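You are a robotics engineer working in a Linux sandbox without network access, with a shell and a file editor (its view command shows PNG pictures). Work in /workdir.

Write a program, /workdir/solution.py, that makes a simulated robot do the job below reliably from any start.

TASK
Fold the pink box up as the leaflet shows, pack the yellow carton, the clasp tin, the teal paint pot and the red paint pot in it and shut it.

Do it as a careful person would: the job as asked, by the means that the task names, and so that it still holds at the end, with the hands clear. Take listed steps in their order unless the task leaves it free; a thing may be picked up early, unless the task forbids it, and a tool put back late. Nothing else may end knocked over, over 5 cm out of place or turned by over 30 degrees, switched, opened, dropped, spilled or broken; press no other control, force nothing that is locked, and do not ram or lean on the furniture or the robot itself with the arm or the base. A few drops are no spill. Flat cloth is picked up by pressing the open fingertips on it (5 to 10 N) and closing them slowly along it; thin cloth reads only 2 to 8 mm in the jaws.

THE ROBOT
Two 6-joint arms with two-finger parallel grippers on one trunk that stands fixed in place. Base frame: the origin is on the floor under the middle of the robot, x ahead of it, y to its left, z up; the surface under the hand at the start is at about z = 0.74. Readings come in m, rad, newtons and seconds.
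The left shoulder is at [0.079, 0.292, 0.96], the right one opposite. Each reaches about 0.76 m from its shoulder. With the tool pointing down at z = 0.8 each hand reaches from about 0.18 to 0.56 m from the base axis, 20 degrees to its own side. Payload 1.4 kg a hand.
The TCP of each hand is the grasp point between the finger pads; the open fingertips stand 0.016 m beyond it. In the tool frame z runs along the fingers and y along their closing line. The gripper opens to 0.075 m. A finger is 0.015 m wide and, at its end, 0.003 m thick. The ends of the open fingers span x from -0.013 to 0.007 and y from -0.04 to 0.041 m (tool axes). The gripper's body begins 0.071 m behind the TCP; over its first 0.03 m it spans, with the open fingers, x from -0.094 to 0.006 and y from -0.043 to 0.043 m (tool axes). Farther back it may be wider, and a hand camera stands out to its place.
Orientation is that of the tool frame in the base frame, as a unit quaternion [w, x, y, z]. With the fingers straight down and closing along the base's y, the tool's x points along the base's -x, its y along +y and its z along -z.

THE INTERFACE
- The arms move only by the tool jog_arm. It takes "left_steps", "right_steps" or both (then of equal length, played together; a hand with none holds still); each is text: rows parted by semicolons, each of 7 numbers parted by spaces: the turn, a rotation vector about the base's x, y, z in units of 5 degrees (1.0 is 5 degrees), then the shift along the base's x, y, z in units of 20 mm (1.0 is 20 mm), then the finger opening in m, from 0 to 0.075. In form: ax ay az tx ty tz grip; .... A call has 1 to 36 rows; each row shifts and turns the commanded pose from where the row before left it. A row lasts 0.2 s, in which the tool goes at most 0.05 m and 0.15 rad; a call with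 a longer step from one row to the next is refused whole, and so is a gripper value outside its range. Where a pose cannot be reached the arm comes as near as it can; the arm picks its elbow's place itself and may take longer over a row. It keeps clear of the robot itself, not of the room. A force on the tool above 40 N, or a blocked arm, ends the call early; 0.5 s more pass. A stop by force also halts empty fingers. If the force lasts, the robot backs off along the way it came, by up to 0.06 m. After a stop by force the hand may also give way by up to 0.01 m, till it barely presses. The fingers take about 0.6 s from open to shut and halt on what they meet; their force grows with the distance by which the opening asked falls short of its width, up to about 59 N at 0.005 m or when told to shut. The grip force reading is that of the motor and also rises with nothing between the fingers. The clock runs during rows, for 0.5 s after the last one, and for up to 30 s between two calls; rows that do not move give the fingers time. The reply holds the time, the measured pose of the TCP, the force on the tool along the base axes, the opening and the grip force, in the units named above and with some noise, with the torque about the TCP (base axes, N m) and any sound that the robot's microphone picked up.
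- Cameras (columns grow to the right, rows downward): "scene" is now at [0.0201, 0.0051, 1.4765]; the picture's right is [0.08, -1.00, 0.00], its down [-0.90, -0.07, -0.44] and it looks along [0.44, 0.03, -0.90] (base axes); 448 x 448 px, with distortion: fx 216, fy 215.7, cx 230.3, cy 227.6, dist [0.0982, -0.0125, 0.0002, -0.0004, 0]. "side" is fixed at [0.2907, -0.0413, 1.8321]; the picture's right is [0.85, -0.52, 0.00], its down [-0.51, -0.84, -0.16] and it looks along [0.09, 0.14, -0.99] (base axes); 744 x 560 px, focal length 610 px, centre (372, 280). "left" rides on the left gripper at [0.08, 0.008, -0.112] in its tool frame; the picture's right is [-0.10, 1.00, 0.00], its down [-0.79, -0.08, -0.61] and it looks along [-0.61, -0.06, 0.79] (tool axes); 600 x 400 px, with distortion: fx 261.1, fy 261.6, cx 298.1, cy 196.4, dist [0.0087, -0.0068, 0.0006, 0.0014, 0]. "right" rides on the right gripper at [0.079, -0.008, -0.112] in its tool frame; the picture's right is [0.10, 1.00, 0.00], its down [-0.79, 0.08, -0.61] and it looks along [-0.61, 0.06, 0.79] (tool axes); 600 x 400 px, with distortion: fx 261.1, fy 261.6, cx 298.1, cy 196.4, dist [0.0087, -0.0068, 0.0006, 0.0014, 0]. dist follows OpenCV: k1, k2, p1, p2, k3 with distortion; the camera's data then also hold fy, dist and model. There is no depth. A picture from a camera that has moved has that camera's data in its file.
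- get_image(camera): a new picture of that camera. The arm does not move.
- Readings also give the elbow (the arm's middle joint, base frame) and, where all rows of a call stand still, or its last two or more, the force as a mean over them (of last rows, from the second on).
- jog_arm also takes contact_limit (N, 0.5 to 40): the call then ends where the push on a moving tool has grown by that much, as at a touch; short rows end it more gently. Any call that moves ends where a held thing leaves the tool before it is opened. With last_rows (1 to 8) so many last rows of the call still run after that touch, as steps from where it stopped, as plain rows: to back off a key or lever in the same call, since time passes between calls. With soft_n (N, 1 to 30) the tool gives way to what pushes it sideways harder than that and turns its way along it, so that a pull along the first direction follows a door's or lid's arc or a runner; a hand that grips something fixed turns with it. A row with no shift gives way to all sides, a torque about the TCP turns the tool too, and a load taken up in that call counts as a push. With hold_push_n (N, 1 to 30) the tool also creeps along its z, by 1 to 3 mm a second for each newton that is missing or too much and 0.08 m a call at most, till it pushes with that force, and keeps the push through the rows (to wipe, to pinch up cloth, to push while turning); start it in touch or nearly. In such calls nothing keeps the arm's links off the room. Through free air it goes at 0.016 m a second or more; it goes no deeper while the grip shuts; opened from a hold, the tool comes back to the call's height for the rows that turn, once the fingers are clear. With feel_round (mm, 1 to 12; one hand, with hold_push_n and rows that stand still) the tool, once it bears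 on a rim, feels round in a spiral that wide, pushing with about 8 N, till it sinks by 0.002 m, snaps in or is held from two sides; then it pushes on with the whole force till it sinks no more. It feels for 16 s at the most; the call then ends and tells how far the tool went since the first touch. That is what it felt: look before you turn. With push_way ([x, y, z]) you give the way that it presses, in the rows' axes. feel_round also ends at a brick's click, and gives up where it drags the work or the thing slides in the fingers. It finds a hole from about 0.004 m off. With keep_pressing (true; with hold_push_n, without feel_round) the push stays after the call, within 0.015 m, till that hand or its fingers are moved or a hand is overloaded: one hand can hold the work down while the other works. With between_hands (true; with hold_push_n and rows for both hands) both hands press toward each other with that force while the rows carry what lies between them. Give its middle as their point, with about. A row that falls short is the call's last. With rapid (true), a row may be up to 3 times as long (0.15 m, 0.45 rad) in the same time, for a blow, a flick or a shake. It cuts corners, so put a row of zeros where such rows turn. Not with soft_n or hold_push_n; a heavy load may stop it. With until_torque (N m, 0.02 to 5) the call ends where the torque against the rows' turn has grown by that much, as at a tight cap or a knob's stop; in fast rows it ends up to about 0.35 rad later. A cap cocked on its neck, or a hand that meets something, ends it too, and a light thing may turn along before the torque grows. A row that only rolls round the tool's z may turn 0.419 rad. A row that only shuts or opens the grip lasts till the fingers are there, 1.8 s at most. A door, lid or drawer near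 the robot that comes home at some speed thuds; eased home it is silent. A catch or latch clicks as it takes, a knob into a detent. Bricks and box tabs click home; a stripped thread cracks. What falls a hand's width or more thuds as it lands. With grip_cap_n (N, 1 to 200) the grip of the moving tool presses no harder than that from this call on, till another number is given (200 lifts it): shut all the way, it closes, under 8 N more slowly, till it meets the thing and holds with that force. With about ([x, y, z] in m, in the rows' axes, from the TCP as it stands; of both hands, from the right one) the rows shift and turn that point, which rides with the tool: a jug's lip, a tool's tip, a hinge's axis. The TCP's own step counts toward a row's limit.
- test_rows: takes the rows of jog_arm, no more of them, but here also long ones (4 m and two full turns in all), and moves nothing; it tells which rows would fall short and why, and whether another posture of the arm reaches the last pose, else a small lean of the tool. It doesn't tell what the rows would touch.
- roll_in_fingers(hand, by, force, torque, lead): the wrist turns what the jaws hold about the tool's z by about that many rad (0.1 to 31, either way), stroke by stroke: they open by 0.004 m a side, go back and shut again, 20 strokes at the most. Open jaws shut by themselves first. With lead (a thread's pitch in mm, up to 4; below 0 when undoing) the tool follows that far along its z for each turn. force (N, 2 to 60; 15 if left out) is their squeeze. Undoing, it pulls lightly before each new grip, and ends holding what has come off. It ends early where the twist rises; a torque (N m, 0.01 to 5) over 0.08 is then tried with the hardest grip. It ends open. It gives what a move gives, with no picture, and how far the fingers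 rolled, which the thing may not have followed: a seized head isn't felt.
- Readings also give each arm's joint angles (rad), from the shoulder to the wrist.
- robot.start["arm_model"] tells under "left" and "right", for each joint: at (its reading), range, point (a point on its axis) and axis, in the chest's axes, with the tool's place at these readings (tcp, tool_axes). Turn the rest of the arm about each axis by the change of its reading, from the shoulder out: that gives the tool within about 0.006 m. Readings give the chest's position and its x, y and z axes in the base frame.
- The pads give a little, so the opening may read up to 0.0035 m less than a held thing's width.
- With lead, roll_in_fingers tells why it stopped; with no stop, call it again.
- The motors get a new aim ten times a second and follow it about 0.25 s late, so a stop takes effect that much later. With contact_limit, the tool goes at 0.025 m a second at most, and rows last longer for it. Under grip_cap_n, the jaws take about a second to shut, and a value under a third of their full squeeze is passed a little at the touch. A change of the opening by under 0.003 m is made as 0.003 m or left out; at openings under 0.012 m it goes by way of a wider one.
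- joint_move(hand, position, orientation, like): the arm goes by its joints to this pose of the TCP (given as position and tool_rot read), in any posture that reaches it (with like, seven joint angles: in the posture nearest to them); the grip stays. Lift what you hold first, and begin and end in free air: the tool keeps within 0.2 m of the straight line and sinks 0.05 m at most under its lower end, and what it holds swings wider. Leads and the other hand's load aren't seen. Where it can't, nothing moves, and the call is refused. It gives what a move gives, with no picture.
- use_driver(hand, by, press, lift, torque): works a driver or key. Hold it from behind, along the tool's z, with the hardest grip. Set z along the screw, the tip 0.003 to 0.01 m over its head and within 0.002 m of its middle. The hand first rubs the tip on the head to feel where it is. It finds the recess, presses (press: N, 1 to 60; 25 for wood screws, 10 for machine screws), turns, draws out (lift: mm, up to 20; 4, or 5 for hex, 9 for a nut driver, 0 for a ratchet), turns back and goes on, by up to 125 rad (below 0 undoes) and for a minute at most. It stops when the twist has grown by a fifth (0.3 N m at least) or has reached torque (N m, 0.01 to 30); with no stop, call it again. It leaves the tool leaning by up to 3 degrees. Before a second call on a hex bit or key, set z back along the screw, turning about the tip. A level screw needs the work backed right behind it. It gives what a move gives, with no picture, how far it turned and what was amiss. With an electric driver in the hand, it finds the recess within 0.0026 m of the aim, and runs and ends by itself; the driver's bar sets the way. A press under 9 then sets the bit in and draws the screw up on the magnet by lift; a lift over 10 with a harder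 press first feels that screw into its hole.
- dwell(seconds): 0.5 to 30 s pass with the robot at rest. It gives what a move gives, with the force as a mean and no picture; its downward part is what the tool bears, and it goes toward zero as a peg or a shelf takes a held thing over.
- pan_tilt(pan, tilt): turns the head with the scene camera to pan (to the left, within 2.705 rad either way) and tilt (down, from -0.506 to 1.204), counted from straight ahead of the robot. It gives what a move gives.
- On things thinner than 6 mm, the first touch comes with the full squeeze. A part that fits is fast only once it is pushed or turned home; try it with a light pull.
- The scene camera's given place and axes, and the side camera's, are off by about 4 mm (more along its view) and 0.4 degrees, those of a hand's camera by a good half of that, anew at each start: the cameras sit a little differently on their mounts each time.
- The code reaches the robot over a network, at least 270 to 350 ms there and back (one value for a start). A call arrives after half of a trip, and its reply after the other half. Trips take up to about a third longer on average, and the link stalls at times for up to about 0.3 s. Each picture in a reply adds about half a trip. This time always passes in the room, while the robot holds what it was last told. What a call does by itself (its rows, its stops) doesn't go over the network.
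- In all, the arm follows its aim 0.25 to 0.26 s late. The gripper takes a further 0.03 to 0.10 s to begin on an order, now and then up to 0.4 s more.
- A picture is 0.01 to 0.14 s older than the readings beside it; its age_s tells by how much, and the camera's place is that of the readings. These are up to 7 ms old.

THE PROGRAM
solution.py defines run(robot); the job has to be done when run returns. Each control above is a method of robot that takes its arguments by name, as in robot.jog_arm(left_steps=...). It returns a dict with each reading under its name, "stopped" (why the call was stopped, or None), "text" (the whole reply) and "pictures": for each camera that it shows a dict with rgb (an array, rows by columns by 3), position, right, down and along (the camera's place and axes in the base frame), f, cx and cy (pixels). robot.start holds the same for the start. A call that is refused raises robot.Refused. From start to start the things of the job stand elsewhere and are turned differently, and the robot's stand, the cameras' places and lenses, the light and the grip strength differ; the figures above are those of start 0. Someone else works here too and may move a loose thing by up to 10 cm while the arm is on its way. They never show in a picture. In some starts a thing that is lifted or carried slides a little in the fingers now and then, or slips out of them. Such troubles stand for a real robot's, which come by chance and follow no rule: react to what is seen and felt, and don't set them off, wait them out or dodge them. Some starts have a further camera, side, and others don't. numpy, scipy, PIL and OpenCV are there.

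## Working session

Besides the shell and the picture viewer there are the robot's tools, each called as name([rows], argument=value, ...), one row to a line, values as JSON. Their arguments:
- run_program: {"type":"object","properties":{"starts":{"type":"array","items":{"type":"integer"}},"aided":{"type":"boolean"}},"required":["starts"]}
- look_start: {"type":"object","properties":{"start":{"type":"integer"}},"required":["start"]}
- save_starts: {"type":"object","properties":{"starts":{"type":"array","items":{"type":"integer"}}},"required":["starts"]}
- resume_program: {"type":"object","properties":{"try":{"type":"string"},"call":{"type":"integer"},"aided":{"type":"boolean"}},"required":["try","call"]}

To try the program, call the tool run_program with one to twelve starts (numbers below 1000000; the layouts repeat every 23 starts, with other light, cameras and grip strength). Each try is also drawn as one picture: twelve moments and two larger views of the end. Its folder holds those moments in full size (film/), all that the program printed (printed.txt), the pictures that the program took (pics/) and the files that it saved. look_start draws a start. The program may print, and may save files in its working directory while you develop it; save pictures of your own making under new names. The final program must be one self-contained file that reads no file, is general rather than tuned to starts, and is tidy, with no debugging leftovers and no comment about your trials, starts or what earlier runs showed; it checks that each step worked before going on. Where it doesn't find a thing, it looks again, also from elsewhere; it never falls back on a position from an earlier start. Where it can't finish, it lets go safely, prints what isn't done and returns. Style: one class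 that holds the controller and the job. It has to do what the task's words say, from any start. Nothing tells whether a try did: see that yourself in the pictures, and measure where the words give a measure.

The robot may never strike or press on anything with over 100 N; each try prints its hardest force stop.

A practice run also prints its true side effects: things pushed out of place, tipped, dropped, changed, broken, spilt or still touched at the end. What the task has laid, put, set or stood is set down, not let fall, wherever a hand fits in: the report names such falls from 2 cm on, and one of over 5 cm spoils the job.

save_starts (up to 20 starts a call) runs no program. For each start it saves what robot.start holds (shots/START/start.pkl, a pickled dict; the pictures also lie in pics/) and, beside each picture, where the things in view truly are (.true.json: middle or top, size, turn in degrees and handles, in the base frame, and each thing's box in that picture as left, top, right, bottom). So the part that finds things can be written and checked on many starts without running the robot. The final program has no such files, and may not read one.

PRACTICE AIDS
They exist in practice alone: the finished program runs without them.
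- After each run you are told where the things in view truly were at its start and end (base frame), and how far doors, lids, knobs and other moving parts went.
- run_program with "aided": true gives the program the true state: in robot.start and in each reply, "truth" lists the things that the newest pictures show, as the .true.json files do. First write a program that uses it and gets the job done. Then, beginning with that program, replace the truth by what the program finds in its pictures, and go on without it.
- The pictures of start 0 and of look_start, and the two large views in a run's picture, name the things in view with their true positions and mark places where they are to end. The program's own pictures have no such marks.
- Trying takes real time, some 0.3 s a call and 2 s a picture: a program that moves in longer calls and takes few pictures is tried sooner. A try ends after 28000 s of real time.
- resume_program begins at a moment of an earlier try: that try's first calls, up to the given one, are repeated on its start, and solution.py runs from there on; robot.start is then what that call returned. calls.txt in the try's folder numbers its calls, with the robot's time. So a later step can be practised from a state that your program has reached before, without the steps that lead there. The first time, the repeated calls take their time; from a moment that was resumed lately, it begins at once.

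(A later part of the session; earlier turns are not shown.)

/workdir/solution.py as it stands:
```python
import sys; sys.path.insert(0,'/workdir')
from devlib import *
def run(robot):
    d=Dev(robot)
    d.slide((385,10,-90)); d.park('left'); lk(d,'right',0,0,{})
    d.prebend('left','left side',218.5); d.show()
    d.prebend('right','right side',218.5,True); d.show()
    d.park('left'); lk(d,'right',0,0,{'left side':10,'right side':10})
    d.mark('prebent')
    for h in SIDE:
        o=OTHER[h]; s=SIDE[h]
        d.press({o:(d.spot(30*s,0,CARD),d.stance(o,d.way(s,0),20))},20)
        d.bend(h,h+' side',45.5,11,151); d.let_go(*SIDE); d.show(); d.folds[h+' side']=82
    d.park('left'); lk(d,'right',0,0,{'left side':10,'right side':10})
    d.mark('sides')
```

```bash
cd /workdir && wc -l src/*.py devlib.py solution.py && cat src/00_head.py src/10_arm.py
```

```text
   97 src/00_head.py
  206 src/10_arm.py
  275 src/20_see.py
  139 src/30_fold.py
   87 devlib.py
   15 solution.py
  819 total
"""Folds the pink mailer box, packs the four things of the kit into it and shuts it.

Lengths are in mm, angles of the card in degrees, joint angles in rad. The world frame is the
robot's base frame lifted to the table top. The box has a frame of its own in the middle of its
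floor: u runs across it, v towards the lid.
"""
import itertools
from collections import namedtuple

import cv2
import numpy as np
from scipy.optimize import least_squares
from scipy.spatial.transform import Rotation

EX, EY, EZ = np.eye(3)
ORIGIN = 740.0 * EZ
SIDE = {"left": 1, "right": -1}
OTHER = {"left": "right", "right": "left"}

# The arms.
JOINT_RANGE = np.array([[-2.58, 2.58], [-1.536, 2.059], [0.035, 3.054],
                        [-1.536, 1.536], [0.035, 3.107], [-2.059, 2.059]])
JOINT_STIFFNESS = 1e3 * np.array([320, 350, 350, 17, 16.5, 10])
JOINT_FRICTION = 1e-3 * np.array([0.7, 1.5, 1.5, 4.5, 4.5, 5.0])
UPPER_ARM, FOREARM, WRIST, ELBOW_KINK = 264.0, 252.24, 74.0, 0.24017
WRIST_TO_TCP = np.array([44.0, 0.0, 166.3])
FINGER_END = 16.0
# Spread of an arm's errors: joint zeros, place of the shoulder, place and turn of its camera.
ARM_SPREAD = np.array([.015, .015, .015, .07, .04, .04, 25, 10, 10, 2, 2, 2, .005, .005, .005])

# The blank: each panel with its parent, a point of its crease, the way out from it, its corners.
CARD = 2.5
Panel = namedtuple("Panel", "parent crease out corners")
Aim = namedtuple("Aim", "tcp axes grip force")


def across(near_width, near, far_width, far):
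    """Corners of a panel that lies across the middle line of the blank."""
    return [(-near_width, near), (near_width, near), (far_width, far), (-far_width, far)]


PANELS = {
    "floor": Panel(None, (0, 0), (0, 1), across(86.5, -71.5, 86.5, 71.5)),
    "front wall": Panel("floor", (0, -71.5), (0, -1), across(87.5, -71.5, 87.5, -116.6)),
    "wall top": Panel("front wall", (0, -116.6), (0, -1), across(84, -116.6, 84, -123.4)),
    "inner wall": Panel("wall top", (0, -123.4), (0, -1), across(84, -123.4, 81.5, -167)),
    "back wall": Panel("floor", (0, 71.5), (0, 1), across(87.5, 71.5, 87.5, 116.6)),
    "lid": Panel("back wall", (0, 116.6), (0, 1), across(82, 116.6, 82, 250)),
    "flap": Panel("lid", (0, 250), (0, 1), across(77, 250, 66, 288)),
}
for _name, _parent, _crease, _out, _corners in [
        ("side", "floor", (86.5, 0), (1, 0), [(86.5, -68.2), (132, -68.2), (132, 68.2), (86.5, 68.2)]),
        ("front ear", "{} side", (110, -68.2), (0, -1),
         [(89.5, -68.2), (130, -68.2), (130, -106), (120, -127), (89.5, -127)]),
        ("back ear", "{} side", (110, 68.2), (0, 1),
         [(89.5, 68.2), (130, 68.2), (130, 101), (120, 121.5), (89.5, 121.5)]),
        ("wing", "lid", (82, 183), (1, 0),
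         [(82, 123.5), (94, 127.5), (104, 138), (119.5, 165), (119.5, 229), (82, 244.4)]),
        ("tab", "inner wall", (48, -167), (0, -1), [(31, -167), (64.5, -167), (64, -170), (31.5, -170)])]:
    for _hand, _side in SIDE.items():
        _flip = np.array([-_side, 1])
        PANELS[f"{_hand} {_name}"] = Panel(_parent.format(_hand), _crease * _flip, _out * _flip, _corners * _flip)


class Stuck(Exception):
    """The job cannot go on."""


def turn(vector):
    """Rotation matrix of a rotation vector."""
    return cv2.Rodrigues(np.asarray(vector, float))[0]


def turn_of(matrix):
    """Rotation vector of a rotation matrix."""
    return Rotation.from_matrix(matrix).as_rotvec()


def about(axis, degrees):
    return turn(np.asarray(axis) * np.radians(degrees))


def unit(vectors):
    return vectors / np.maximum(np.linalg.norm(vectors, axis=-1, keepdims=True), 1e-9)


def flat(point, z=0.0):
    """The point over or under the given one at height z."""
    return np.array([point[0], point[1], z], float)


def polar(degrees):
    return np.array([np.cos(np.radians(degrees)), np.sin(np.radians(degrees))])


def wrap(degrees, period=360):
    return (degrees + period / 2) % period - period / 2


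class BoxPacker:
    """Drives both arms, reads the cameras and does the job."""

    def __init__(self, robot):
        self.robot = robot
        self.reading = robot.start
        self.skew = {hand: np.zeros(15) for hand in SIDE}
        self.mount, self.sent, self.aim, self.lead, self.heading = {}, {}, {}, {}, {}
        for hand in SIDE:
            self.sync(hand)
            tcp, axes = self.sent[hand]
            eye, view = self.read_place(robot.start["pictures"][hand])
            self.mount[hand] = axes.T @ (eye - tcp), axes.T @ view
        self.place = np.zeros(3)
        self.folds = dict.fromkeys(PANELS, 0.0)

    # ------------------------------------------------------------------ kinematics

    @staticmethod
    def forward(hand, q):
        """TCP, tool axes and Jacobian of an ideal arm at these joint angles."""
        side = SIDE[hand]
        radial = flat(polar(np.degrees(-side * q[0])))
        level = np.array([-radial[1], radial[0], 0])
        base = np.array([60.0, 300 * side, 220])
        shoulder = base + 20 * radial
        slopes = q[1], q[1] + q[2] - ELBOW_KINK, q[1] + q[2] + q[3]
        upper, lower, last = (radial * np.sin(a) + EZ * np.cos(a) for a in slopes)
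        elbow = shoulder + UPPER_ARM * upper
        cuff = elbow + FOREARM * lower
        wrist = cuff + WRIST * last
        pivot = np.cross(last, level)
        z = last * np.sin(q[4]) - side * level * np.cos(q[4])
        x = -turn(-side * z * q[5]) @ pivot
        axes = np.column_stack([x, np.cross(z, x), z])
        tcp = wrist + axes @ WRIST_TO_TCP
        joints = np.array([-side * EZ, level, level, level, side * pivot, -side * z])
        arms = tcp - np.array([base, shoulder, elbow, cuff, wrist, wrist])
        return tcp, axes, np.hstack([np.cross(joints, arms), joints]).T

    @staticmethod
    def inverse(hand, tcp, axes):
        """Joint angles of an ideal arm for this pose; the elbow is straight where it is too far."""
        side = SIDE[hand]
        wrist = tcp - axes @ WRIST_TO_TCP - (60, 300 * side, 220)
        radial = unit(flat(wrist))
        level = np.array([-radial[1], radial[0], 0])
        z = axes[:, 2]
        pitch = np.arctan2(z @ radial, -z[2])
        out, up = wrist @ radial - 20 - WRIST * np.sin(pitch), wrist[2] + WRIST * np.cos(pitch)
        bend = np.arccos(np.clip((out ** 2 + up ** 2 - UPPER_ARM ** 2 - FOREARM ** 2)
                                 / (2 * UPPER_ARM * FOREARM), -1, 1))
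        lift = np.arctan2(out, up) - np.arctan2(FOREARM * np.sin(bend), UPPER_ARM + FOREARM * np.cos(bend))
        pivot = radial * np.cos(pitch) + EZ * np.sin(pitch)
        roll = np.arctan2(np.cross(pivot, axes[:, 0]) @ z, -pivot @ axes[:, 0])
        return np.array([-side * np.arctan2(radial[1], radial[0]), lift, bend + ELBOW_KINK,
                         np.pi - pitch - lift - bend - ELBOW_KINK,
                         np.pi / 2 + side * np.arcsin(z @ level), side * roll])

    def angles(self, hand):
        """The joint angles as they are read."""
        tcp = 1e3 * np.array(self.reading[hand + "_position"]) - ORIGIN
        axes = Rotation.from_quat(np.roll(self.reading[hand + "_tool_rot"], -1)).as_matrix()
        return self.inverse(hand, tcp, axes)

    def true_pose(self, hand, q=None, skew=None):
        """Where the tool truly is at these readings (the present ones by default)."""
        skew = self.skew[hand] if skew is None else skew
        tcp, axes, _ = self.forward(hand, (self.angles(hand) if q is None else q) + skew[:6])
        return tcp + skew[6:9], axes

    def joints(self, hand, aim):
        """The readings at which the tool truly is at its aim."""
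        return self.inverse(hand, aim.tcp - self.skew[hand][6:9], aim.axes) - self.skew[hand][:6]

    def slack(self, hand, aim):
        """How far the arm is from its joint limits and from full stretch at this aim (rad)."""
        q = self.joints(hand, aim)
        return min(*(q - JOINT_RANGE[:, 0]), *(JOINT_RANGE[:, 1] - q), (q[2] - ELBOW_KINK - 0.25) / 2)

    # ------------------------------------------------------------------ moving

    @staticmethod
    def stance(hand, out, tilt=0.0, pitch=0.0):
        """Tool axes with the jaws closing along `out`.

        The hand leans towards `out` by `tilt` and towards its camera by `pitch`. The camera is on
        the robot's side or on the hand's own.
        """
        camera = np.cross(EZ, out)
        camera = camera * np.sign(camera @ (-1, 0.7 * SIDE[hand], 0))
        upright = np.column_stack([camera, np.cross(camera, EZ), -EZ])
        return about(np.cross(EZ, out), tilt) @ about(np.cross(EZ, camera), pitch) @ upright

    @staticmethod
    def tip_at(point, axes, grip=0.0, finger=None, force=(0, 0, 0)):
        """The aim that puts a fingertip at a point: the one on the side `finger`, else their middle."""
        shift = 0 if finger is None else np.sign(axes[:, 1] @ finger) * grip / 2
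        return Aim(point - axes @ (0, shift, FINGER_END), axes, grip, np.array(force, float))

    def tip(self, hand, finger=None):
        """Where that fingertip is now."""
        tcp, axes = self.true_pose(hand)
        return tcp - self.tip_at(np.zeros(3), axes, self.opening(hand), finger).tcp

    def opening(self, hand):
        return 1e3 * self.reading[hand + "_gripper_width"]

    def sync(self, hand):
        """Takes the measured pose for the commanded one."""
        self.sent[hand] = self.forward(hand, self.angles(hand))[:2]
        grip = self.aim[hand].grip if hand in self.aim else min(75.0, self.opening(hand))
        self.aim[hand] = Aim(*self.true_pose(hand), grip, np.zeros(3))
        self.lead[hand], self.heading[hand] = np.zeros(6), np.zeros(6)

    def rows(self, hand, aims, speed):
        """The jog rows along straight lines through the aims, each with the state it leaves."""
        rows, start, (tcp, axes), heading = [], self.aim[hand], self.sent[hand], self.heading[hand]
        before = self.joints(hand, start)
        for end in aims:
            swing = turn_of(end.axes @ start.axes.T)
            count = max(1, int(np.ceil(max(np.linalg.norm(end.tcp - start.tcp) / (0.2 * speed),
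                                           np.linalg.norm(swing) / 0.14))))
            for part in np.arange(1, count + 1) / count:
                aim = Aim(start.tcp + part * (end.tcp - start.tcp), turn(part * swing) @ start.axes,
                          start.grip + part * (end.grip - start.grip), start.force + part * (end.force - start.force))
                q = self.joints(hand, aim)
                heading, before = np.clip(heading + (q - before) / 0.002, -1, 1), q
                load = np.r_[aim.force, np.cross(FINGER_END * aim.axes[:, 2], aim.force)] @ self.forward(hand, q)[2]
                q = q + self.lead[hand] + JOINT_FRICTION * heading + load / JOINT_STIFFNESS
                next_tcp, next_axes, _ = self.forward(hand, np.clip(q, *(JOINT_RANGE + (0.02, -0.02)).T))
                step = np.r_[np.degrees(turn_of(next_axes @ axes.T)) / 5, (next_tcp - tcp) / 20]
                split = int(max(np.linalg.norm(step[:3]) / 1.7, np.linalg.norm(step[3:]) / 2.45)) + 1
                text = " ".join(f"{x:.4f}" for x in (*step / split, aim.grip / 1e3))
                tcp, axes = next_tcp, next_axes
                rows += [(text, aim, (tcp, axes), heading)] * split
            start = end
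        return rows

    def move(self, paths, speed=200.0, **options):
        """Takes each hand in `paths` through its aims; tells whether they got there unhindered."""
        rows = {hand: self.rows(hand, aims, speed) for hand, aims in paths.items()}
        length = max(map(len, rows.values()))
        for own in rows.values():
            own += [(f"0 0 0 0 0 0 {own[-1][1].grip / 1e3:.4f}", *own[-1][1:])] * (length - len(own))
        for first in range(0, length, 36):
            steps = {hand + "_steps": ";".join(row[0] for row in own[first:first + 36]) for hand, own in rows.items()}
            self.reading = self.robot.jog_arm(**steps, **options)
            for hand, own in rows.items():
                _, self.aim[hand], self.sent[hand], self.heading[hand] = own[first:first + 36][-1]
            if self.reading["stopped"] or "out of reach" in self.reading["text"]:
                for hand in rows:
                    self.sync(hand)
                return False
        return True

    def go(self, hand, *aims, **options):
        return self.move({hand: aims}, **options)

    def shifted(self, hand, shift, **changes):
        """The hand's present aim, shifted and without force."""
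        aim = self.aim[hand]
        return aim._replace(**{"tcp": aim.tcp + shift, "force": np.zeros(3), **changes})

    def route(self, hand, goal, over):
        """Aims that lead to the goal by the joints, with the TCP at least `over` high on the way."""
        ends = [aim._replace(tcp=flat(aim.tcp, max(over, aim.tcp[2])), force=np.zeros(3))
                for aim in (self.aim[hand], goal)]
        first, last = (self.joints(hand, aim) for aim in ends)
        count = 1 + int(max(np.linalg.norm(ends[1].tcp - ends[0].tcp) / 35,
                            np.linalg.norm(turn_of(ends[1].axes @ ends[0].axes.T)) / 0.13))
        aims = ends[:1] if ends[0].tcp[2] > self.aim[hand].tcp[2] + 1 else []
        for part in np.arange(1, count + 1) / count:
            tcp, axes = self.true_pose(hand, first + part * (last - first))
            height = ends[0].tcp[2] + part * (ends[1].tcp[2] - ends[0].tcp[2])
            aims.append(goal._replace(tcp=flat(tcp, height), axes=axes, force=np.zeros(3)))
        return aims + [goal]

    def travel(self, goals, over=110.0):
        """Brings each hand in `goals` to its aim through free air."""
        for hand in goals:
            self.lead[hand] = np.zeros(6)
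        if not self.move({hand: self.route(hand, goal, over) for hand, goal in goals.items()}):
            raise Stuck("an arm was stopped on its way")

    def settle(self, *hands, within=0.8):
        """Makes up for what the soft joints fall short of the aim."""
        for _ in range(3):
            off = [hand for hand in hands
                   if np.linalg.norm(self.true_pose(hand)[0] - self.aim[hand].tcp) > within]
            if not off:
                return
            for hand in off:
                short = np.clip(self.joints(hand, self.aim[hand]) - self.angles(hand), -0.03, 0.03)
                self.lead[hand] += short
                self.heading[hand] = np.where(np.abs(short) > 0.001, np.sign(short), self.heading[hand])
            self.move({hand: [self.aim[hand]] for hand in off})

    def parked(self, hand):
        return Aim(np.array([250.0, 280 * SIDE[hand], 280]), self.stance(hand, EY, pitch=20),
                   self.aim[hand].grip, np.zeros(3))

    def park(self, *hands):
        self.travel({hand: self.parked(hand) for hand in hands}, over=250)
```

```bash
cd /workdir && cat src/20_see.py
```

```text
    # ------------------------------------------------------------------ cameras

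    @staticmethod
    def read_place(picture):
        """Place and axes of a camera as its picture tells them."""
        view = np.column_stack([picture[key] for key in ("right", "down", "along")])
        return 1e3 * np.array(picture["position"]) - ORIGIN, Rotation.from_matrix(view).as_matrix()

    def camera_pose(self, hand, q, skew=None):
        """True place and axes of a hand's camera at these readings."""
        skew = self.skew[hand] if skew is None else skew
        tcp, axes = self.true_pose(hand, q, skew)
        eye, view = self.mount[hand]
        return tcp + axes @ (eye + skew[9:12]), axes @ turn(skew[12:]) @ view

    def shoot(self, camera):
        """A new picture, with the camera's place `eye` and its axes `view` in the world frame."""
        picture = dict(self.robot.get_image(camera=camera)["pictures"][camera])
        eye, view = self.read_place(picture)
        if camera in SIDE:
            axes = view @ self.mount[camera][1].T
            picture["q"] = self.inverse(camera, eye - axes @ self.mount[camera][0], axes)
            eye, view = self.camera_pose(camera, picture["q"])
        picture.update(eye=eye, view=view, smooth=cv2.GaussianBlur(picture["rgb"].astype(np.float32), (0, 0), 0.7))
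        return picture

    @staticmethod
    def project(picture, points):
        """Pixels of world points; those behind the camera or far to its side land outside the picture."""
        seen = (points - picture["eye"]) @ picture["view"]
        x, y = np.moveaxis(seen[..., :2] / np.maximum(seen[..., 2:], 1.0), -1, 0)
        k1, k2, p1, p2, _ = picture.get("dist", np.zeros(5))
        square = np.minimum(x * x + y * y, 3.0)
        gain = 1 + k1 * square + k2 * square ** 2
        x, y = x * gain + 2 * p1 * x * y + p2 * (square + 2 * x * x), y * gain + 2 * p2 * x * y + p1 * (square + 2 * y * y)
        pixels = np.stack([picture["f"] * x + picture["cx"], picture.get("fy", picture["f"]) * y + picture["cy"]], -1)
        return np.where(seen[..., 2:] > 20, pixels, -1e4).clip(-1e4, 1e4)

    @staticmethod
    def sample(picture, pixels):
        """Colours at a grid of pixels; black outside the picture."""
        return cv2.remap(picture["smooth"], pixels.astype(np.float32), None, cv2.INTER_LINEAR)

    def plan_view(self, picture, low, high, step, z=0.0):
        """A grid of points between two corners at height z, and the picture's colours at them."""
        x, y = np.meshgrid(np.arange(low[0], high[0], step), np.arange(low[1], high[1], step), indexing="ij")
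        points = np.stack([x, y, np.full(x.shape, z)], -1)
        return points, self.sample(picture, self.project(picture, points))

    # ------------------------------------------------------------------ the model of the box

    @staticmethod
    def frames(place, folds):
        """For each panel, the turn and shift that take its points from the flat blank into the world."""
        frames = {None: (about(EZ, place[2]), flat(place, CARD / 2))}
        for name, panel in PANELS.items():
            axes, shift = frames[panel.parent]
            if folds[name]:
                bend, crease = about((panel.out[1], -panel.out[0], 0), folds[name]), flat(panel.crease)
                axes, shift = axes @ bend, shift + axes @ (crease - bend @ crease)
            frames[name] = axes, shift
        return tuple(np.array([frames[name][k] for name in PANELS]) for k in (0, 1))

    def spot(self, u, v, z=0.0):
        """World point of a point in the box's frame."""
        return flat(self.place) + self.way(u, v, z)

    def way(self, u, v, z=0.0):
        """World direction of a direction in the box's frame."""
        return about(EZ, self.place[2]) @ (u, v, z)

    @staticmethod
    def sides(corners):
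        """Start, run and outward normal of each side of a convex polygon."""
        corners = np.array(corners, float)
        runs = np.roll(corners, -1, 0) - corners
        normals = unit(runs[:, ::-1] * (1, -1))
        return corners, runs, normals * np.sign(((corners - corners.mean(0)) * normals).sum(1))[:, None]

    def first_hit(self, frames, eye, rays):
        """For each ray from the eye, the first panel that it meets (-1: none) and how far off that is."""
        hit, depth = np.full(len(rays), -1), np.full(len(rays), np.inf)
        for index, (panel, axes, shift) in enumerate(zip(PANELS.values(), *frames)):
            start, runs = (eye - shift) @ axes, rays @ axes
            reach = -start[2] / np.where(np.abs(runs[:, 2]) < 1e-6, 1e-6, runs[:, 2])
            corners, _, normals = self.sides(panel.corners)
            inside = ((start + reach[:, None] * runs)[:, :2] @ normals.T <= (corners * normals).sum(1)).all(1)
            nearer = inside & (reach > 0) & (reach < depth)
            hit[nearer], depth[nearer] = index, reach[nearer]
        return hit, depth

    def edges(self, picture, frames):
        """The box's edges that show in a picture.

        Gives points on them as panel and place in it, their pixels, the outward normals in the
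        picture, and whether the room lies behind them or more card.
        """
        found = []
        for index, panel in enumerate(PANELS.values()):
            for corner, run, normal in zip(*self.sides(panel.corners)):
                length = np.linalg.norm(run)
                found += [(index, *(corner + run * at / length), 0, *run / length, 0, *normal, 0)
                          for at in np.linspace(3, length - 3, int(length / 5)) if length > 12]
        found = np.array(found)
        owner, local = found[:, 0].astype(int), found[:, 1:4]
        axes = frames[0][owner]
        points, runs, outs = (np.einsum("nij,nj->ni", axes, found[:, k:k + 3]) for k in (1, 4, 7))
        rays = points + frames[1][owner] - picture["eye"]
        beyond = unit(np.cross(runs, rays))
        facing = (beyond * outs).sum(1)
        beyond *= np.sign(facing)[:, None]
        local[:, 2] = CARD / 2 * np.sign((beyond * axes[:, :, 2]).sum(1))
        depth = np.linalg.norm(rays, axis=1)
        _, front = self.first_hit(frames, picture["eye"], unit(rays - beyond))
        behind, far = self.first_hit(frames, picture["eye"], unit(rays + 3.5 * beyond))
        bent = np.abs((frames[0][behind][:, :, 2] * axes[:, :, 2]).sum(1)) < 0.8
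        points = self.carried(frames, owner, local)
        pixels = self.project(picture, points)
        keep = ((front > depth - 6) & (far > depth - 6) & (np.abs(facing) > 0.12)
                & ((behind < 0) | (far > depth + 14) & (behind != owner) & (bent | (points[:, 2] > 9)))
                & (pixels > 6).all(1) & (pixels < np.array(picture["rgb"].shape[1::-1]) - 7).all(1))
        along = unit(self.project(picture, points + runs) - pixels)
        normals = along[:, ::-1] * (1, -1)
        normals *= np.sign(((self.project(picture, points + beyond) - pixels) * normals).sum(1))[:, None]
        return owner[keep], local[keep], pixels[keep], normals[keep], behind[keep] < 0

    @staticmethod
    def carried(frames, owner, local):
        return np.einsum("nij,nj->ni", frames[0][owner], local) + frames[1][owner]

    def contrast(self, picture, pixels, normals, lone, reach):
        """Offsets across each edge and how much the picture looks like that edge there (1: clearly)."""
        offsets = np.arange(-reach - 2.5, reach + 2.6, 0.5)
        colours = self.sample(picture, pixels[:, None] + normals[:, None] * offsets[:, None]) + 8
        logs = np.log(colours)
        step = logs[:, 3:-7] - logs[:, 7:-3]
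        outline = (1.25 * step[..., 0] - step[..., 1]) / 0.08
        shade = np.abs(step.mean(-1)) / 0.05
        light = colours[..., 0] > 0.3 * np.percentile(picture["smooth"][::8, ::8, 0], 90)
        open_view = light[:, :-10] & light[:, 10:]
        return offsets[5:-5], np.where(lone[:, None], outline, shade) * open_view, open_view.mean(1) > 0.5

    def fit(self, picture, camera=(0, 0), place=(0, 0), folds=None, reaches=(12, 8, 5, 3, 3)):
        """Fits the model to the edges in a picture.

        `camera` and `place` give the spread of their shift and turn, `folds` that of each crease
        that may have moved. Gives the picture with its camera moved, the box's place, its folds,
        the information on the change of all these, and the number of edge points that agree.
        """
        folds = folds or {}
        spread = np.r_[np.repeat(camera, 3), place[0], place[0], place[1], list(folds.values())]
        free = np.flatnonzero(spread)

        def state(x):
            change = np.zeros(len(spread))
            change[free] = x * spread[free]
            bent = {name: self.folds[name] + by for name, by in zip(folds, change[9:])}
            return (dict(picture, eye=picture["eye"] + change[:3], view=turn(change[3:6]) @ picture["view"]),
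                    self.place + change[6:9], {**self.folds, **bent})

        x, information, agree = np.zeros(len(free)), np.eye(len(free)), 0
        for reach in reaches:
            moved, *box = state(x)
            owner, local, pixels, normals, lone = self.edges(moved, self.frames(*box))
            if len(owner) < 12:
                break
            offsets, strength, _ = self.contrast(picture, pixels, normals, lone, reach)
            strength = np.sqrt(strength.clip(0))
            best = (strength * (1 - 0.4 * (offsets / reach) ** 2))[:, 1:-1].argmax(1) + 1
            before, peak, after = (strength[np.arange(len(best)), best + k] for k in (-1, 0, 1))
            off = offsets[best] + (0.25 * (after - before) / np.maximum(2 * peak - before - after, 1e-3)).clip(-.5, .5)
            slopes = np.zeros((len(owner), len(free)))
            for k, nudge in enumerate(0.01 * np.eye(len(free))):
                moved, *box = state(x + nudge)
                shifted = self.project(moved, self.carried(self.frames(*box), owner, local))
                slopes[:, k] = ((shifted - pixels) * normals).sum(1) / 0.01
            step, scale = np.zeros(len(free)), reach / 4
            for _ in range(6):
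                weight = (peak > 0.8) * np.where(lone, 0.5, 0.2) / (scale ** 2 + (off - slopes @ step) ** 2)
                information = (slopes.T * weight) @ slopes + np.eye(len(free))
                step = np.linalg.solve(information, (slopes.T * weight) @ off - x)
            x = x + step
            agree = int(((peak > 0.8) & (np.abs(off - slopes @ step) < 1)).sum())
        return *state(x), information / np.outer(spread[free], spread[free]), agree

    # ------------------------------------------------------------------ finding the blank

    def find_blank(self):
        """Finds the flat blank with the head camera."""
        picture, step = self.shoot("scene"), 5.0
        points, colours = self.plan_view(picture, (-80, -650), (1050, 650), step)
        red, green, blue = np.moveaxis(np.log(colours + 8), -1, 0)
        pink = (1.3 * red - 1.6 * green + 0.6 * blue).astype(np.float32)
        middle = pink[(np.abs(points[..., :2] - (480, 0)) < (180, 330)).all(-1)]
        pink = ((pink - np.percentile(middle, 30)) / np.ptp(np.percentile(middle, (30, 85)))).clip(0, 1)
        best = -np.inf
        for yaw in range(0, 360, 3):
            shape = np.zeros((129, 129), np.float32)
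            for panel in PANELS.values():
                corners = np.array(panel.corners) @ about(EZ, yaw)[:2, :2].T / step + 64
                cv2.fillPoly(shape, [np.round(corners[:, ::-1]).astype(np.int32)], 1)
            shape = 2 * shape - cv2.dilate(shape, np.ones((11, 11)))
            score = cv2.matchTemplate(pink.astype(np.float32), shape, cv2.TM_CCORR) / (shape > 0).sum()
            if score.max() > best:
                row, column = np.unravel_index(score.argmax(), score.shape)
                best, self.place = score.max(), np.array([*points[row + 64, column + 64, :2], wrap(yaw)])
        _, self.place, _, _, agree = self.fit(picture, camera=(3, 0.002), place=(10, 4), reaches=(5, 3, 2))
        return best, agree

    def survey_poses(self, hand, count=8):
        """Poses that differ well from each other and in which the hand's camera sees the blank."""
        side, picture = SIDE[hand], self.robot.start["pictures"][hand]
        owner = np.concatenate([[k] * len(panel.corners) for k, panel in enumerate(PANELS.values())])
        corners = np.array([flat(corner) for panel in PANELS.values() for corner in panel.corners])
        corners = self.carried(self.frames(self.place, self.folds), owner, corners)
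        poses = []
        for x, y, z, lean, pitch, roll in itertools.product(
                (310, 390, 470, 550), (-70, 20, 110), (100, 150), (-10, 15, 40), (0, 25), (-40, 0, 90)):
            axes = about(EX, -side * lean) @ about(EY, -pitch) @ about(EZ, -side * roll) @ self.stance(hand, EY)
            aim = Aim(np.array([x, side * y, z], float), axes, 0.0, np.zeros(3))
            q, wrist = self.joints(hand, aim), aim.tcp - axes @ WRIST_TO_TCP
            eye, view = self.camera_pose(hand, q)
            pixels = self.project(dict(picture, eye=eye, view=view), corners)
            if (self.slack(hand, aim) > 0.2 and min(eye[0], wrist[0] - 40) > 200 and eye[2] > 120
                    and max(abs(eye[1]), abs(wrist[1])) < 240
                    and ((pixels > 0) & (pixels < (600, 280))).all(1).mean() > 0.45):
                poses.append((q, aim))
        chosen = [self.joints(hand, self.aim[hand])]
        picked = []
        for _ in range(min(count, len(poses))):
            picked.append(max(poses, key=lambda pose: min(np.linalg.norm(pose[0] - q) for q in chosen)))
            chosen.append(picked[-1][0])
        order = min(itertools.permutations(range(len(picked))),
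                    key=lambda tour: np.abs(np.diff([chosen[k + 1] for k in (-1, *tour, -1)], axis=0)).max(1).sum())
        return [picked[k][1] for k in order]

    def calibrate(self):
        """Learns where each hand and its camera truly are from pictures of the flat blank."""
        sights, first = [], self.place.copy()
        for hand in SIDE:
            for aim in self.survey_poses(hand):
                self.travel({hand: aim}, over=100)
                picture = self.shoot(hand)
                seen, _, _, information, agree = self.fit(picture, camera=(15, 0.06), reaches=(36, 30, 20, 12, 8, 5, 3, 3))
                if agree > 50:
                    lever = np.eye(6)
                    lever[:3, 3:] = np.cross(np.eye(3), seen["eye"] - self.true_pose(hand)[0]).T
                    doubt = np.linalg.inv(information) + lever @ np.diag([0.8] * 3 + [0.003] * 3) ** 2 @ lever.T
                    sights.append((hand, picture["q"], self.place.copy(), seen["eye"], seen["view"],
                                   np.linalg.inv(np.linalg.cholesky(doubt))))
                    self.adjust(sights, first)
            self.park(hand)
        return sights

    def adjust(self, sights, first):
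        """The arms' errors and the blank's place that explain all sights of it best."""
        def misfit(x):
            skews, place = dict(zip(SIDE, x[:30].reshape(2, 15) * ARM_SPREAD)), first + x[30:] * (6, 6, 1)
            errors = [x]
            for hand, q, assumed, eye, view, weight in sights:
                swing = about(EZ, place[2] - assumed[2])
                own_eye, own_view = self.camera_pose(hand, q, skews[hand])
                errors.append(weight @ np.r_[flat(place) + swing @ (eye - flat(assumed)) - own_eye,
                                             turn_of(swing @ view @ own_view.T)])
            return np.concatenate(errors)

        start = np.r_[self.skew["left"] / ARM_SPREAD, self.skew["right"] / ARM_SPREAD, (self.place - first) / (6, 6, 1)]
        result = least_squares(misfit, start, loss="soft_l1", f_scale=2, max_nfev=12)
        self.place = first + result.x[30:] * (6, 6, 1)
        for hand, skew in zip(SIDE, result.x[:30].reshape(2, 15) * ARM_SPREAD):
            q = self.joints(hand, self.aim[hand])
            self.skew[hand] = skew
            self.aim[hand] = Aim(*self.true_pose(hand, q), *self.aim[hand][2:])
        return result.fun[33:].reshape(-1, 6)
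```

```bash
cd /workdir && cat src/30_fold.py devlib.py solution.py
```

```text
    # ------------------------------------------------------------------ working on the card

    def look(self, hand, u, v, folds=None, height=150.0, place=(8, 3), reaches=(20, 12, 8, 5, 3, 3)):
        """Looks at the box from over one of its points, and updates its place and the given folds."""
        point = self.spot(u, v)
        pitch = np.clip((point[0] - 400) / 6, 0, 35)
        axes = self.stance(hand, EY, pitch=pitch)
        tcp = flat(point, height) - EX * (2.2 * pitch)
        self.travel({hand: Aim(flat((max(tcp[0], 270), tcp[1]), height), axes, 0.0, np.zeros(3))})
        _, self.place, self.folds, _, agree = self.fit(self.shoot(hand), place=place, folds=folds, reaches=reaches)
        return agree

    def press(self, spots, force, others=None):
        """Sets each hand's shut fingertips on its point, with its tool axes, and bears down.

        Hands in `others` go to their aims meanwhile.
        """
        goals = {hand: self.tip_at(point + 10 * EZ, axes) for hand, (point, axes) in spots.items()}
        self.travel({**goals, **(others or {})})
        self.settle(*goals, *(others or {}), within=1.5)
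        self.move({hand: [self.tip_at(point, axes), self.tip_at(point, axes), self.tip_at(point, axes, force=-force * EZ)]
                   for hand, (point, axes) in spots.items()}, speed=40)

    def let_go(self, *hands, rise=60.0):
        self.move({hand: [self.shifted(hand, 0 * EZ), self.shifted(hand, 8 * EZ), self.shifted(hand, rise * EZ)]
                   for hand in hands})

    def slide(self, goal, pivot=0.0):
        """One stroke that draws the flat blank towards a place, with a fingertip of each hand on it."""
        swing = wrap(goal[2] - self.place[2])
        start = self.spot(0, pivot)
        end = flat(goal) + about(EZ, goal[2]) @ EY * pivot

        def spot(hand, part):
            arm = about(EZ, swing * (part - 0.5)) @ EY * 100 * SIDE[hand]
            return start + part * (end - start) + arm + CARD * EZ, self.stance(hand, EY, 10 * SIDE[hand], 10)

        def drawing(hand, part):
            heading = unit(spot(hand, part + 0.01)[0] - spot(hand, part)[0])
            return self.tip_at(*spot(hand, part), force=12 * (0.5 * heading - EZ))

        self.press({hand: spot(hand, 0) for hand in SIDE}, 12)
        self.move({hand: [drawing(hand, part) for part in np.linspace(0, 1, 11)] for hand in SIDE}, speed=60)
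        self.show(*SIDE, tag="slid")
        self.let_go(*SIDE)
        self.place = np.array(goal, float)

    def crease(self, name):
        """Middle of the crease of a panel whose parent lies flat, and the way out from it."""
        panel = PANELS[name]
        return self.spot(*panel.crease, CARD / 2), self.way(*panel.out)

    def on_arc(self, name, radius, angle):
        """The point of a panel's underside at a distance from its crease, and the way it folds there."""
        middle, out = self.crease(name)
        cos, sin = polar(angle)
        normal = EZ * cos - out * sin
        return middle + radius * (out * cos + EZ * sin) - CARD / 2 * normal, normal

    def pitch_for(self, point):
        """How far forward a hand has to point to work at a place."""
        return float(np.clip((point[0] - 470) / 5, 0, 35))

    def prebend(self, hand, name, span, raised=False, top=50):
        """Starts a crease: one hand holds the panel down, the other lifts the card by its far edge.

        An edge that lies flat is held by friction alone, so it is first lifted just a little. After
        that it stays off the table, and the finger gets under it.
        """
        middle, out = self.crease(name)
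        lifter, pitch = OTHER[hand], self.pitch_for(middle)

        def lifting(angle, back=0.0, push=0.0, down=0.0, tilt=4.0):
            cos, sin = polar(angle)
            along = EZ * sin - out * cos
            return self.tip_at(middle + (span + back) * along - 0.5 * EZ, self.stance(lifter, -out, tilt, pitch),
                               75, -out, -push * along - down * EZ)

        def carrying(angle):
            return lifting(angle, np.interp(angle, (5, 45), (0, -14)), np.interp(angle, (5, 25), (5, 2)),
                           tilt=np.interp(angle, (0, 15), (12, 30)))

        ready = lifting(0, 6)._replace(tcp=lifting(0, 6).tcp + 8 * EZ)
        self.press({hand: (middle + 13 * out + CARD / 2 * EZ, self.stance(hand, out, 15, pitch))}, 28, {lifter: ready})
        for _ in range(0 if raised else 4):
            self.go(lifter, lifting(0, 6), lifting(0, 6, 0, 8), lifting(0, 2, 4, 8), lifting(0, 0, 8, 8),
                    lifting(0, 0, 11.5, 8), lifting(0, 0, 10.5, 4),
                    *(lifting(angle, 0, 10.5) for angle in (0.5, 1, 3, 7, 12, 17, 22)), speed=28)
            held = np.linalg.norm(self.tip(lifter, -out) - middle) > span - 15
            self.show(lifter, tag=f"22 {held} {np.linalg.norm(self.tip(lifter, -out) - middle) - span:.1f}", finger=-out)
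            self.go(lifter, *(lifting(angle, 0, 7) for angle in (16, 10, 6, 3) if held),
                    lifting(3 if held else 20, 12), ready, speed=100)
            if held:
                break
        self.go(lifter, lifting(0, 6, tilt=10), lifting(0, 6, 0, 5, 10), lifting(0, 2, 4, 5, 10), lifting(0, 0, 7, 4, 10),
                *(carrying(angle) for angle in (1, 3, 6, 10, 15)), speed=50)
        self.show(lifter, tag="15", finger=-out)
        self.go(lifter, *(carrying(angle) for angle in np.linspace(20, top, 7)), speed=80)
        self.show(hand, lifter, tag="top", finger=-out)
        self.go(lifter, *(carrying(angle) for angle in np.linspace(top - 5, 14, 6)), speed=150)
        self.move({hand: [self.shifted(hand, 0 * EZ), self.shifted(hand, 30 * EZ)],
                   lifter: [*(lifting(angle, -5, 1, tilt=30) for angle in (10, 6, 3)), lifting(2, 14, tilt=30)]}, speed=100)

    def bend(self, hand, name, length, rest, goal, force=4.5):
        """Folds a panel from the angle at which it rests to `goal`, with a finger from underneath."""
        middle, out = self.crease(name)
        axes = self.stance(hand, out, 42, self.pitch_for(middle))

        def pushing(radius, angle, push=force):
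            point, normal = self.on_arc(name, radius, angle)
            return self.tip_at(flat(point, max(point[2], 3)), axes, 30, out, push * normal)

        if rest < 25:
            start = pushing(length + 10, 0, 0)
            self.travel({hand: start._replace(tcp=start.tcp + 5 * EZ)})
            self.settle(hand, within=1.5)
            self.go(hand, start, pushing(length - 9, 0, 0)._replace(force=-2 * out - EZ), speed=30)
            self.show(hand, tag="under", finger=out)
            self.go(hand, *(pushing(length - 10, angle, force * 0.7) for angle in range(10, 71, 10)), speed=40)
            self.show(hand, tag="70", finger=out)
            self.go(hand, pushing(length - 8, 45, 0), pushing(length - 2, 20, 0), pushing(length + 4, 10, 0), speed=60)
            rest = 30
        else:
            self.travel({hand: pushing(length + 10, max(rest - 50, 10), 0)})
        radius = length - 16
        self.go(hand, pushing(radius, max(rest - 40, 10), 0),
                *(pushing(radius, angle) for angle in np.arange(goal, rest - 5, -12)[::-1]), speed=40)
        self.show(hand, tag="goal", finger=out)
        for _ in range(2):
            offset = self.tip(hand, out) - middle
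            reached = np.degrees(np.arctan2(offset[2], offset @ out) + CARD / 2 / np.linalg.norm(offset))
            print("reached", reached)
            if reached > goal - 3:
                break
            self.settle(hand)
            self.show(hand, tag="more", finger=out)
        self.go(hand, *(pushing(radius + 4, angle, 0) for angle in np.arange(goal - 15, 0.66 * (goal - 23) - 15, -15)),
                speed=60)
"""development wrapper: builds box.py from src/, counts calls, prints truth, saves/restores state"""
import glob,pickle,os,sys,numpy as np,cv2,time,importlib.util
from PIL import Image
np.set_printoptions(precision=1,suppress=True,linewidth=220)
SRC=''.join(open(f).read() for f in sorted(glob.glob('/workdir/src/*.py')))
import types,linecache
box=types.ModuleType('box'); sys.modules['box']=box
linecache.cache['box.py']=(len(SRC),None,SRC.splitlines(True),'box.py')
exec(compile(SRC,'box.py','exec'),box.__dict__)
from box import *
AB={'left side':'LS','right side':'RS','left front ear':'LFE','right front ear':'RFE','left back ear':'LBE','right back ear':'RBE','front wall':'FW','wall top':'WT','inner wall':'IW','back wall':'BW','lid':'LID','left wing':'LW','right wing':'RW','flap':'FL'}
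class Proxy:
    def __init__(s,robot): s.r=robot; s.start=robot.start; s.n=0; s.T={}; s.Refused=robot.Refused; s.note(robot.start); s.t=robot.start['t']; s.said=None
    def note(s,r):
        t=r.get('truth') or []
        s.fresh=t['things'] if isinstance(t,dict) else t
        for x in s.fresh: s.T[x['name'].replace('pink box ','').replace('lid wing','wing').replace('lid flap','flap')]=x
    def __getattr__(s,k):
        def f(**kw):
            r=getattr(s.r,k)(**kw); s.n+=1; s.note(r); s.t=r.get('t',s.t); s.last=r
            ex=[l for l in r['text'].split('\n') if l and not l.startswith(('t:','left_','right_','chest','head','left joints','right joints','stops so far'))]
            if ex and k!='get_image': print('   >> #%d'%s.n,' | '.join(ex)[:260])
            return r
        return f
class Dev(BoxPacker):
    def __init__(s,robot):
        p=Proxy(robot); s.log=[]
        if robot.start['t']>0.5:
            q=np.r_[robot.start['left_joint angles'],robot.start['right_joint angles']]
            fs=glob.glob('/workdir/states/%d_*.pkl'%round(robot.start['t']))+glob.glob('/workdir/states/%d_*.pkl'%(round(robot.start['t'])-1))
            d,f=min((np.abs(pickle.load(open(f,'rb'))['q']-q).max()-1e-12*os.path.getmtime(f),f) for f in fs)
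            st=pickle.load(open(f,'rb')); s.__dict__.update(st['d']); p.n=st['n']; p.T={**st['T'],**p.T}; p.start=dict(robot.start,pictures=st['pics'])
            s.robot=p; s.reading=robot.start; print('resumed',st['name'],'#',p.n,'dq %.4f'%d)
        else: super().__init__(p)
    def mark(s,name):
        s.reading=s.robot.dwell(seconds=0.5)
        d={k:v for k,v in s.__dict__.items() if k not in('robot','reading','log')}
        pics={k:dict(v,rgb=np.broadcast_to(np.uint8(0),v['rgb'].shape)) for k,v in s.robot.start['pictures'].items()}
        pickle.dump(dict(d=d,n=s.robot.n,name=name,T=s.robot.T,pics=pics,q=np.r_[s.reading['left_joint angles'],s.reading['right_joint angles']]),open('/workdir/states/%d_%d.pkl'%(round(s.reading['t']),time.time_ns()),'wb'))
        print('== MARK',name,'call',s.robot.n,'t%.0f'%s.robot.t,s.tr())
    def tr(s):
        now={x['name'] for x in s.robot.fresh}; T=s.robot.T
        o=' '.join('%s=%.0f'%(a,T[k]['now']) for k,a in AB.items() if k in T and T[k]['name'] in now and abs(T[k]['now'])>1.5)
        b=T.get('pink box')
        return o+(' | %.0f %.0f %.0f y%.0f t%s'%(*np.array(b['centre'])*1e3-ORIGIN,b['yaw'],b['tilt']) if b and 'pink box' in now else '')
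    def move(s,paths,**k):
        ok=super().move(paths,**k)
        for h in paths: s.log.append((h,s.joints(h,s.aim[h]),s.inverse(h,*s.sent[h]),s.angles(h),s.heading[h].copy(),s.aim[h].force,s.lead[h].copy(),s.reading[h+'_contact_force']))
        pickle.dump(s.log,open('moves.pkl','wb'))
        return ok
    def loc(s,p): return about(EZ,-s.place[2])@(p-flat(s.place))
    def show(s,*hands,tag='',finger=None):
        o=[]
        for h in hands:
            o.append('%s tip %s err %s F %s w%.0f'%(h[0],s.loc(s.tip(h,finger)),about(EZ,-s.place[2])@(s.true_pose(h)[0]-s.aim[h].tcp),np.round(about(EZ,-s.place[2])@s.reading[h+'_contact_force']).astype(int),s.opening(h)))
        print('#%d %s'%(s.robot.n,tag),*o,s.tr())
    def draw(s,picture,place,folds):
        im=picture['rgb'].copy(); _,_,px,_,lone=s.edges(picture,s.frames(place,folds))
        for u,l in zip(px,lone): cv2.circle(im,tuple(int(round(v)) for v in u),1,(0,200,0) if l else (0,0,255),-1)
        return im
    def shoot(s,camera):
        p=super().shoot(camera); s.last_pic=None
        pickle.dump(dict(pic={k:v for k,v in p.items() if k!='smooth'},place=s.place,folds=s.folds,T=s.robot.T,fresh=[x['name'] for x in s.robot.fresh],cam=camera,aim=s.aim),open('shot_%03d.pkl'%s.robot.n,'wb'))
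        return p
def loadshot(f):
    d=pickle.load(open(f,'rb')); d['pic']['smooth']=cv2.GaussianBlur(d['pic']['rgb'].astype(np.float32),(0,0),0.7); return d
def bare():
    b=Dev.__new__(Dev); b.place=np.zeros(3); b.folds=dict.fromkeys(PANELS,0.0); return b
def sheet(ims,cols=3,out='/workdir/v/m.png',scale=1):
    ims=[cv2.resize(i,(600,int(i.shape[0]*600/i.shape[1]))) if i.shape[1]!=600 else i for i in ims]; h=max(i.shape[0] for i in ims)
    ims=[np.pad(i,((0,h-i.shape[0]),(0,0),(0,0))) for i in ims]; ims+=[ims[0]*0]*(-len(ims)%cols)
    im=np.vstack([np.hstack(ims[i:i+cols]) for i in range(0,len(ims),cols)])
    Image.fromarray(cv2.resize(im,None,fx=scale,fy=scale,interpolation=cv2.INTER_AREA)).save(out)
def relocate(d,name,hand,to):
    """dev only: move an item by truth"""
    t=d.robot.T[name]; p=np.array(t['centre'])*1e3-ORIGIN; h=t['size'][2]*1e3; w=t['size'][1]*1e3
    base=np.array([60,300*SIDE[hand],0]); rad=unit(flat(p-base)); pitch=np.clip((np.linalg.norm(flat(p-base))-440)/5,0,38)
    out=about(EZ,t['yaw'])@EY if 'carton' in name else np.cross(EZ,rad)
    R=d.stance(hand,out,0,pitch); a=d.tip_at(flat(p,5),R,min(75,w+24))
    if pitch>5: a=a._replace(tcp=flat(p,max(h/2,17)))
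    d.travel({hand:a._replace(tcp=a.tcp+30*EZ)}); d.settle(hand,within=2); d.go(hand,a,speed=80)
    g=a._replace(grip=0); d.go(hand,g,grip_cap_n=15); w2=d.opening(hand)
    to=flat(to,a.tcp[2]); b=g._replace(tcp=to+1*EZ,axes=d.stance(hand,EY,0,pitch))
    d.travel({hand:b._replace(tcp=to+12*EZ)},over=80); d.go(hand,b,speed=40); d.go(hand,b._replace(grip=min(75,w+20)),grip_cap_n=200); d.let_go(hand)
    print(name,'w %.1f'%w2,'->',d.robot.T[name]['centre'],d.robot.T[name]['tilt'])
def lk(d,hand,u,v,folds,**k):
    n=d.look(hand,u,v,folds,**k); print('look',n,d.place,{AB[k]:round(d.folds[k]) for k in folds},'T:',d.tr())
import sys; sys.path.insert(0,'/workdir')
from devlib import *
def run(robot):
    d=Dev(robot)
    d.slide((385,10,-90)); d.park('left'); lk(d,'right',0,0,{})
    d.prebend('left','left side',218.5); d.show()
    d.prebend('right','right side',218.5,True); d.show()
    d.park('left'); lk(d,'right',0,0,{'left side':10,'right side':10})
    d.mark('prebent')
    for h in SIDE:
        o=OTHER[h]; s=SIDE[h]
        d.press({o:(d.spot(30*s,0,CARD),d.stance(o,d.way(s,0),20))},20)
        d.bend(h,h+' side',45.5,11,151); d.let_go(*SIDE); d.show(); d.folds[h+' side']=82
    d.park('left'); lk(d,'right',0,0,{'left side':10,'right side':10})
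    d.mark('sides')
```

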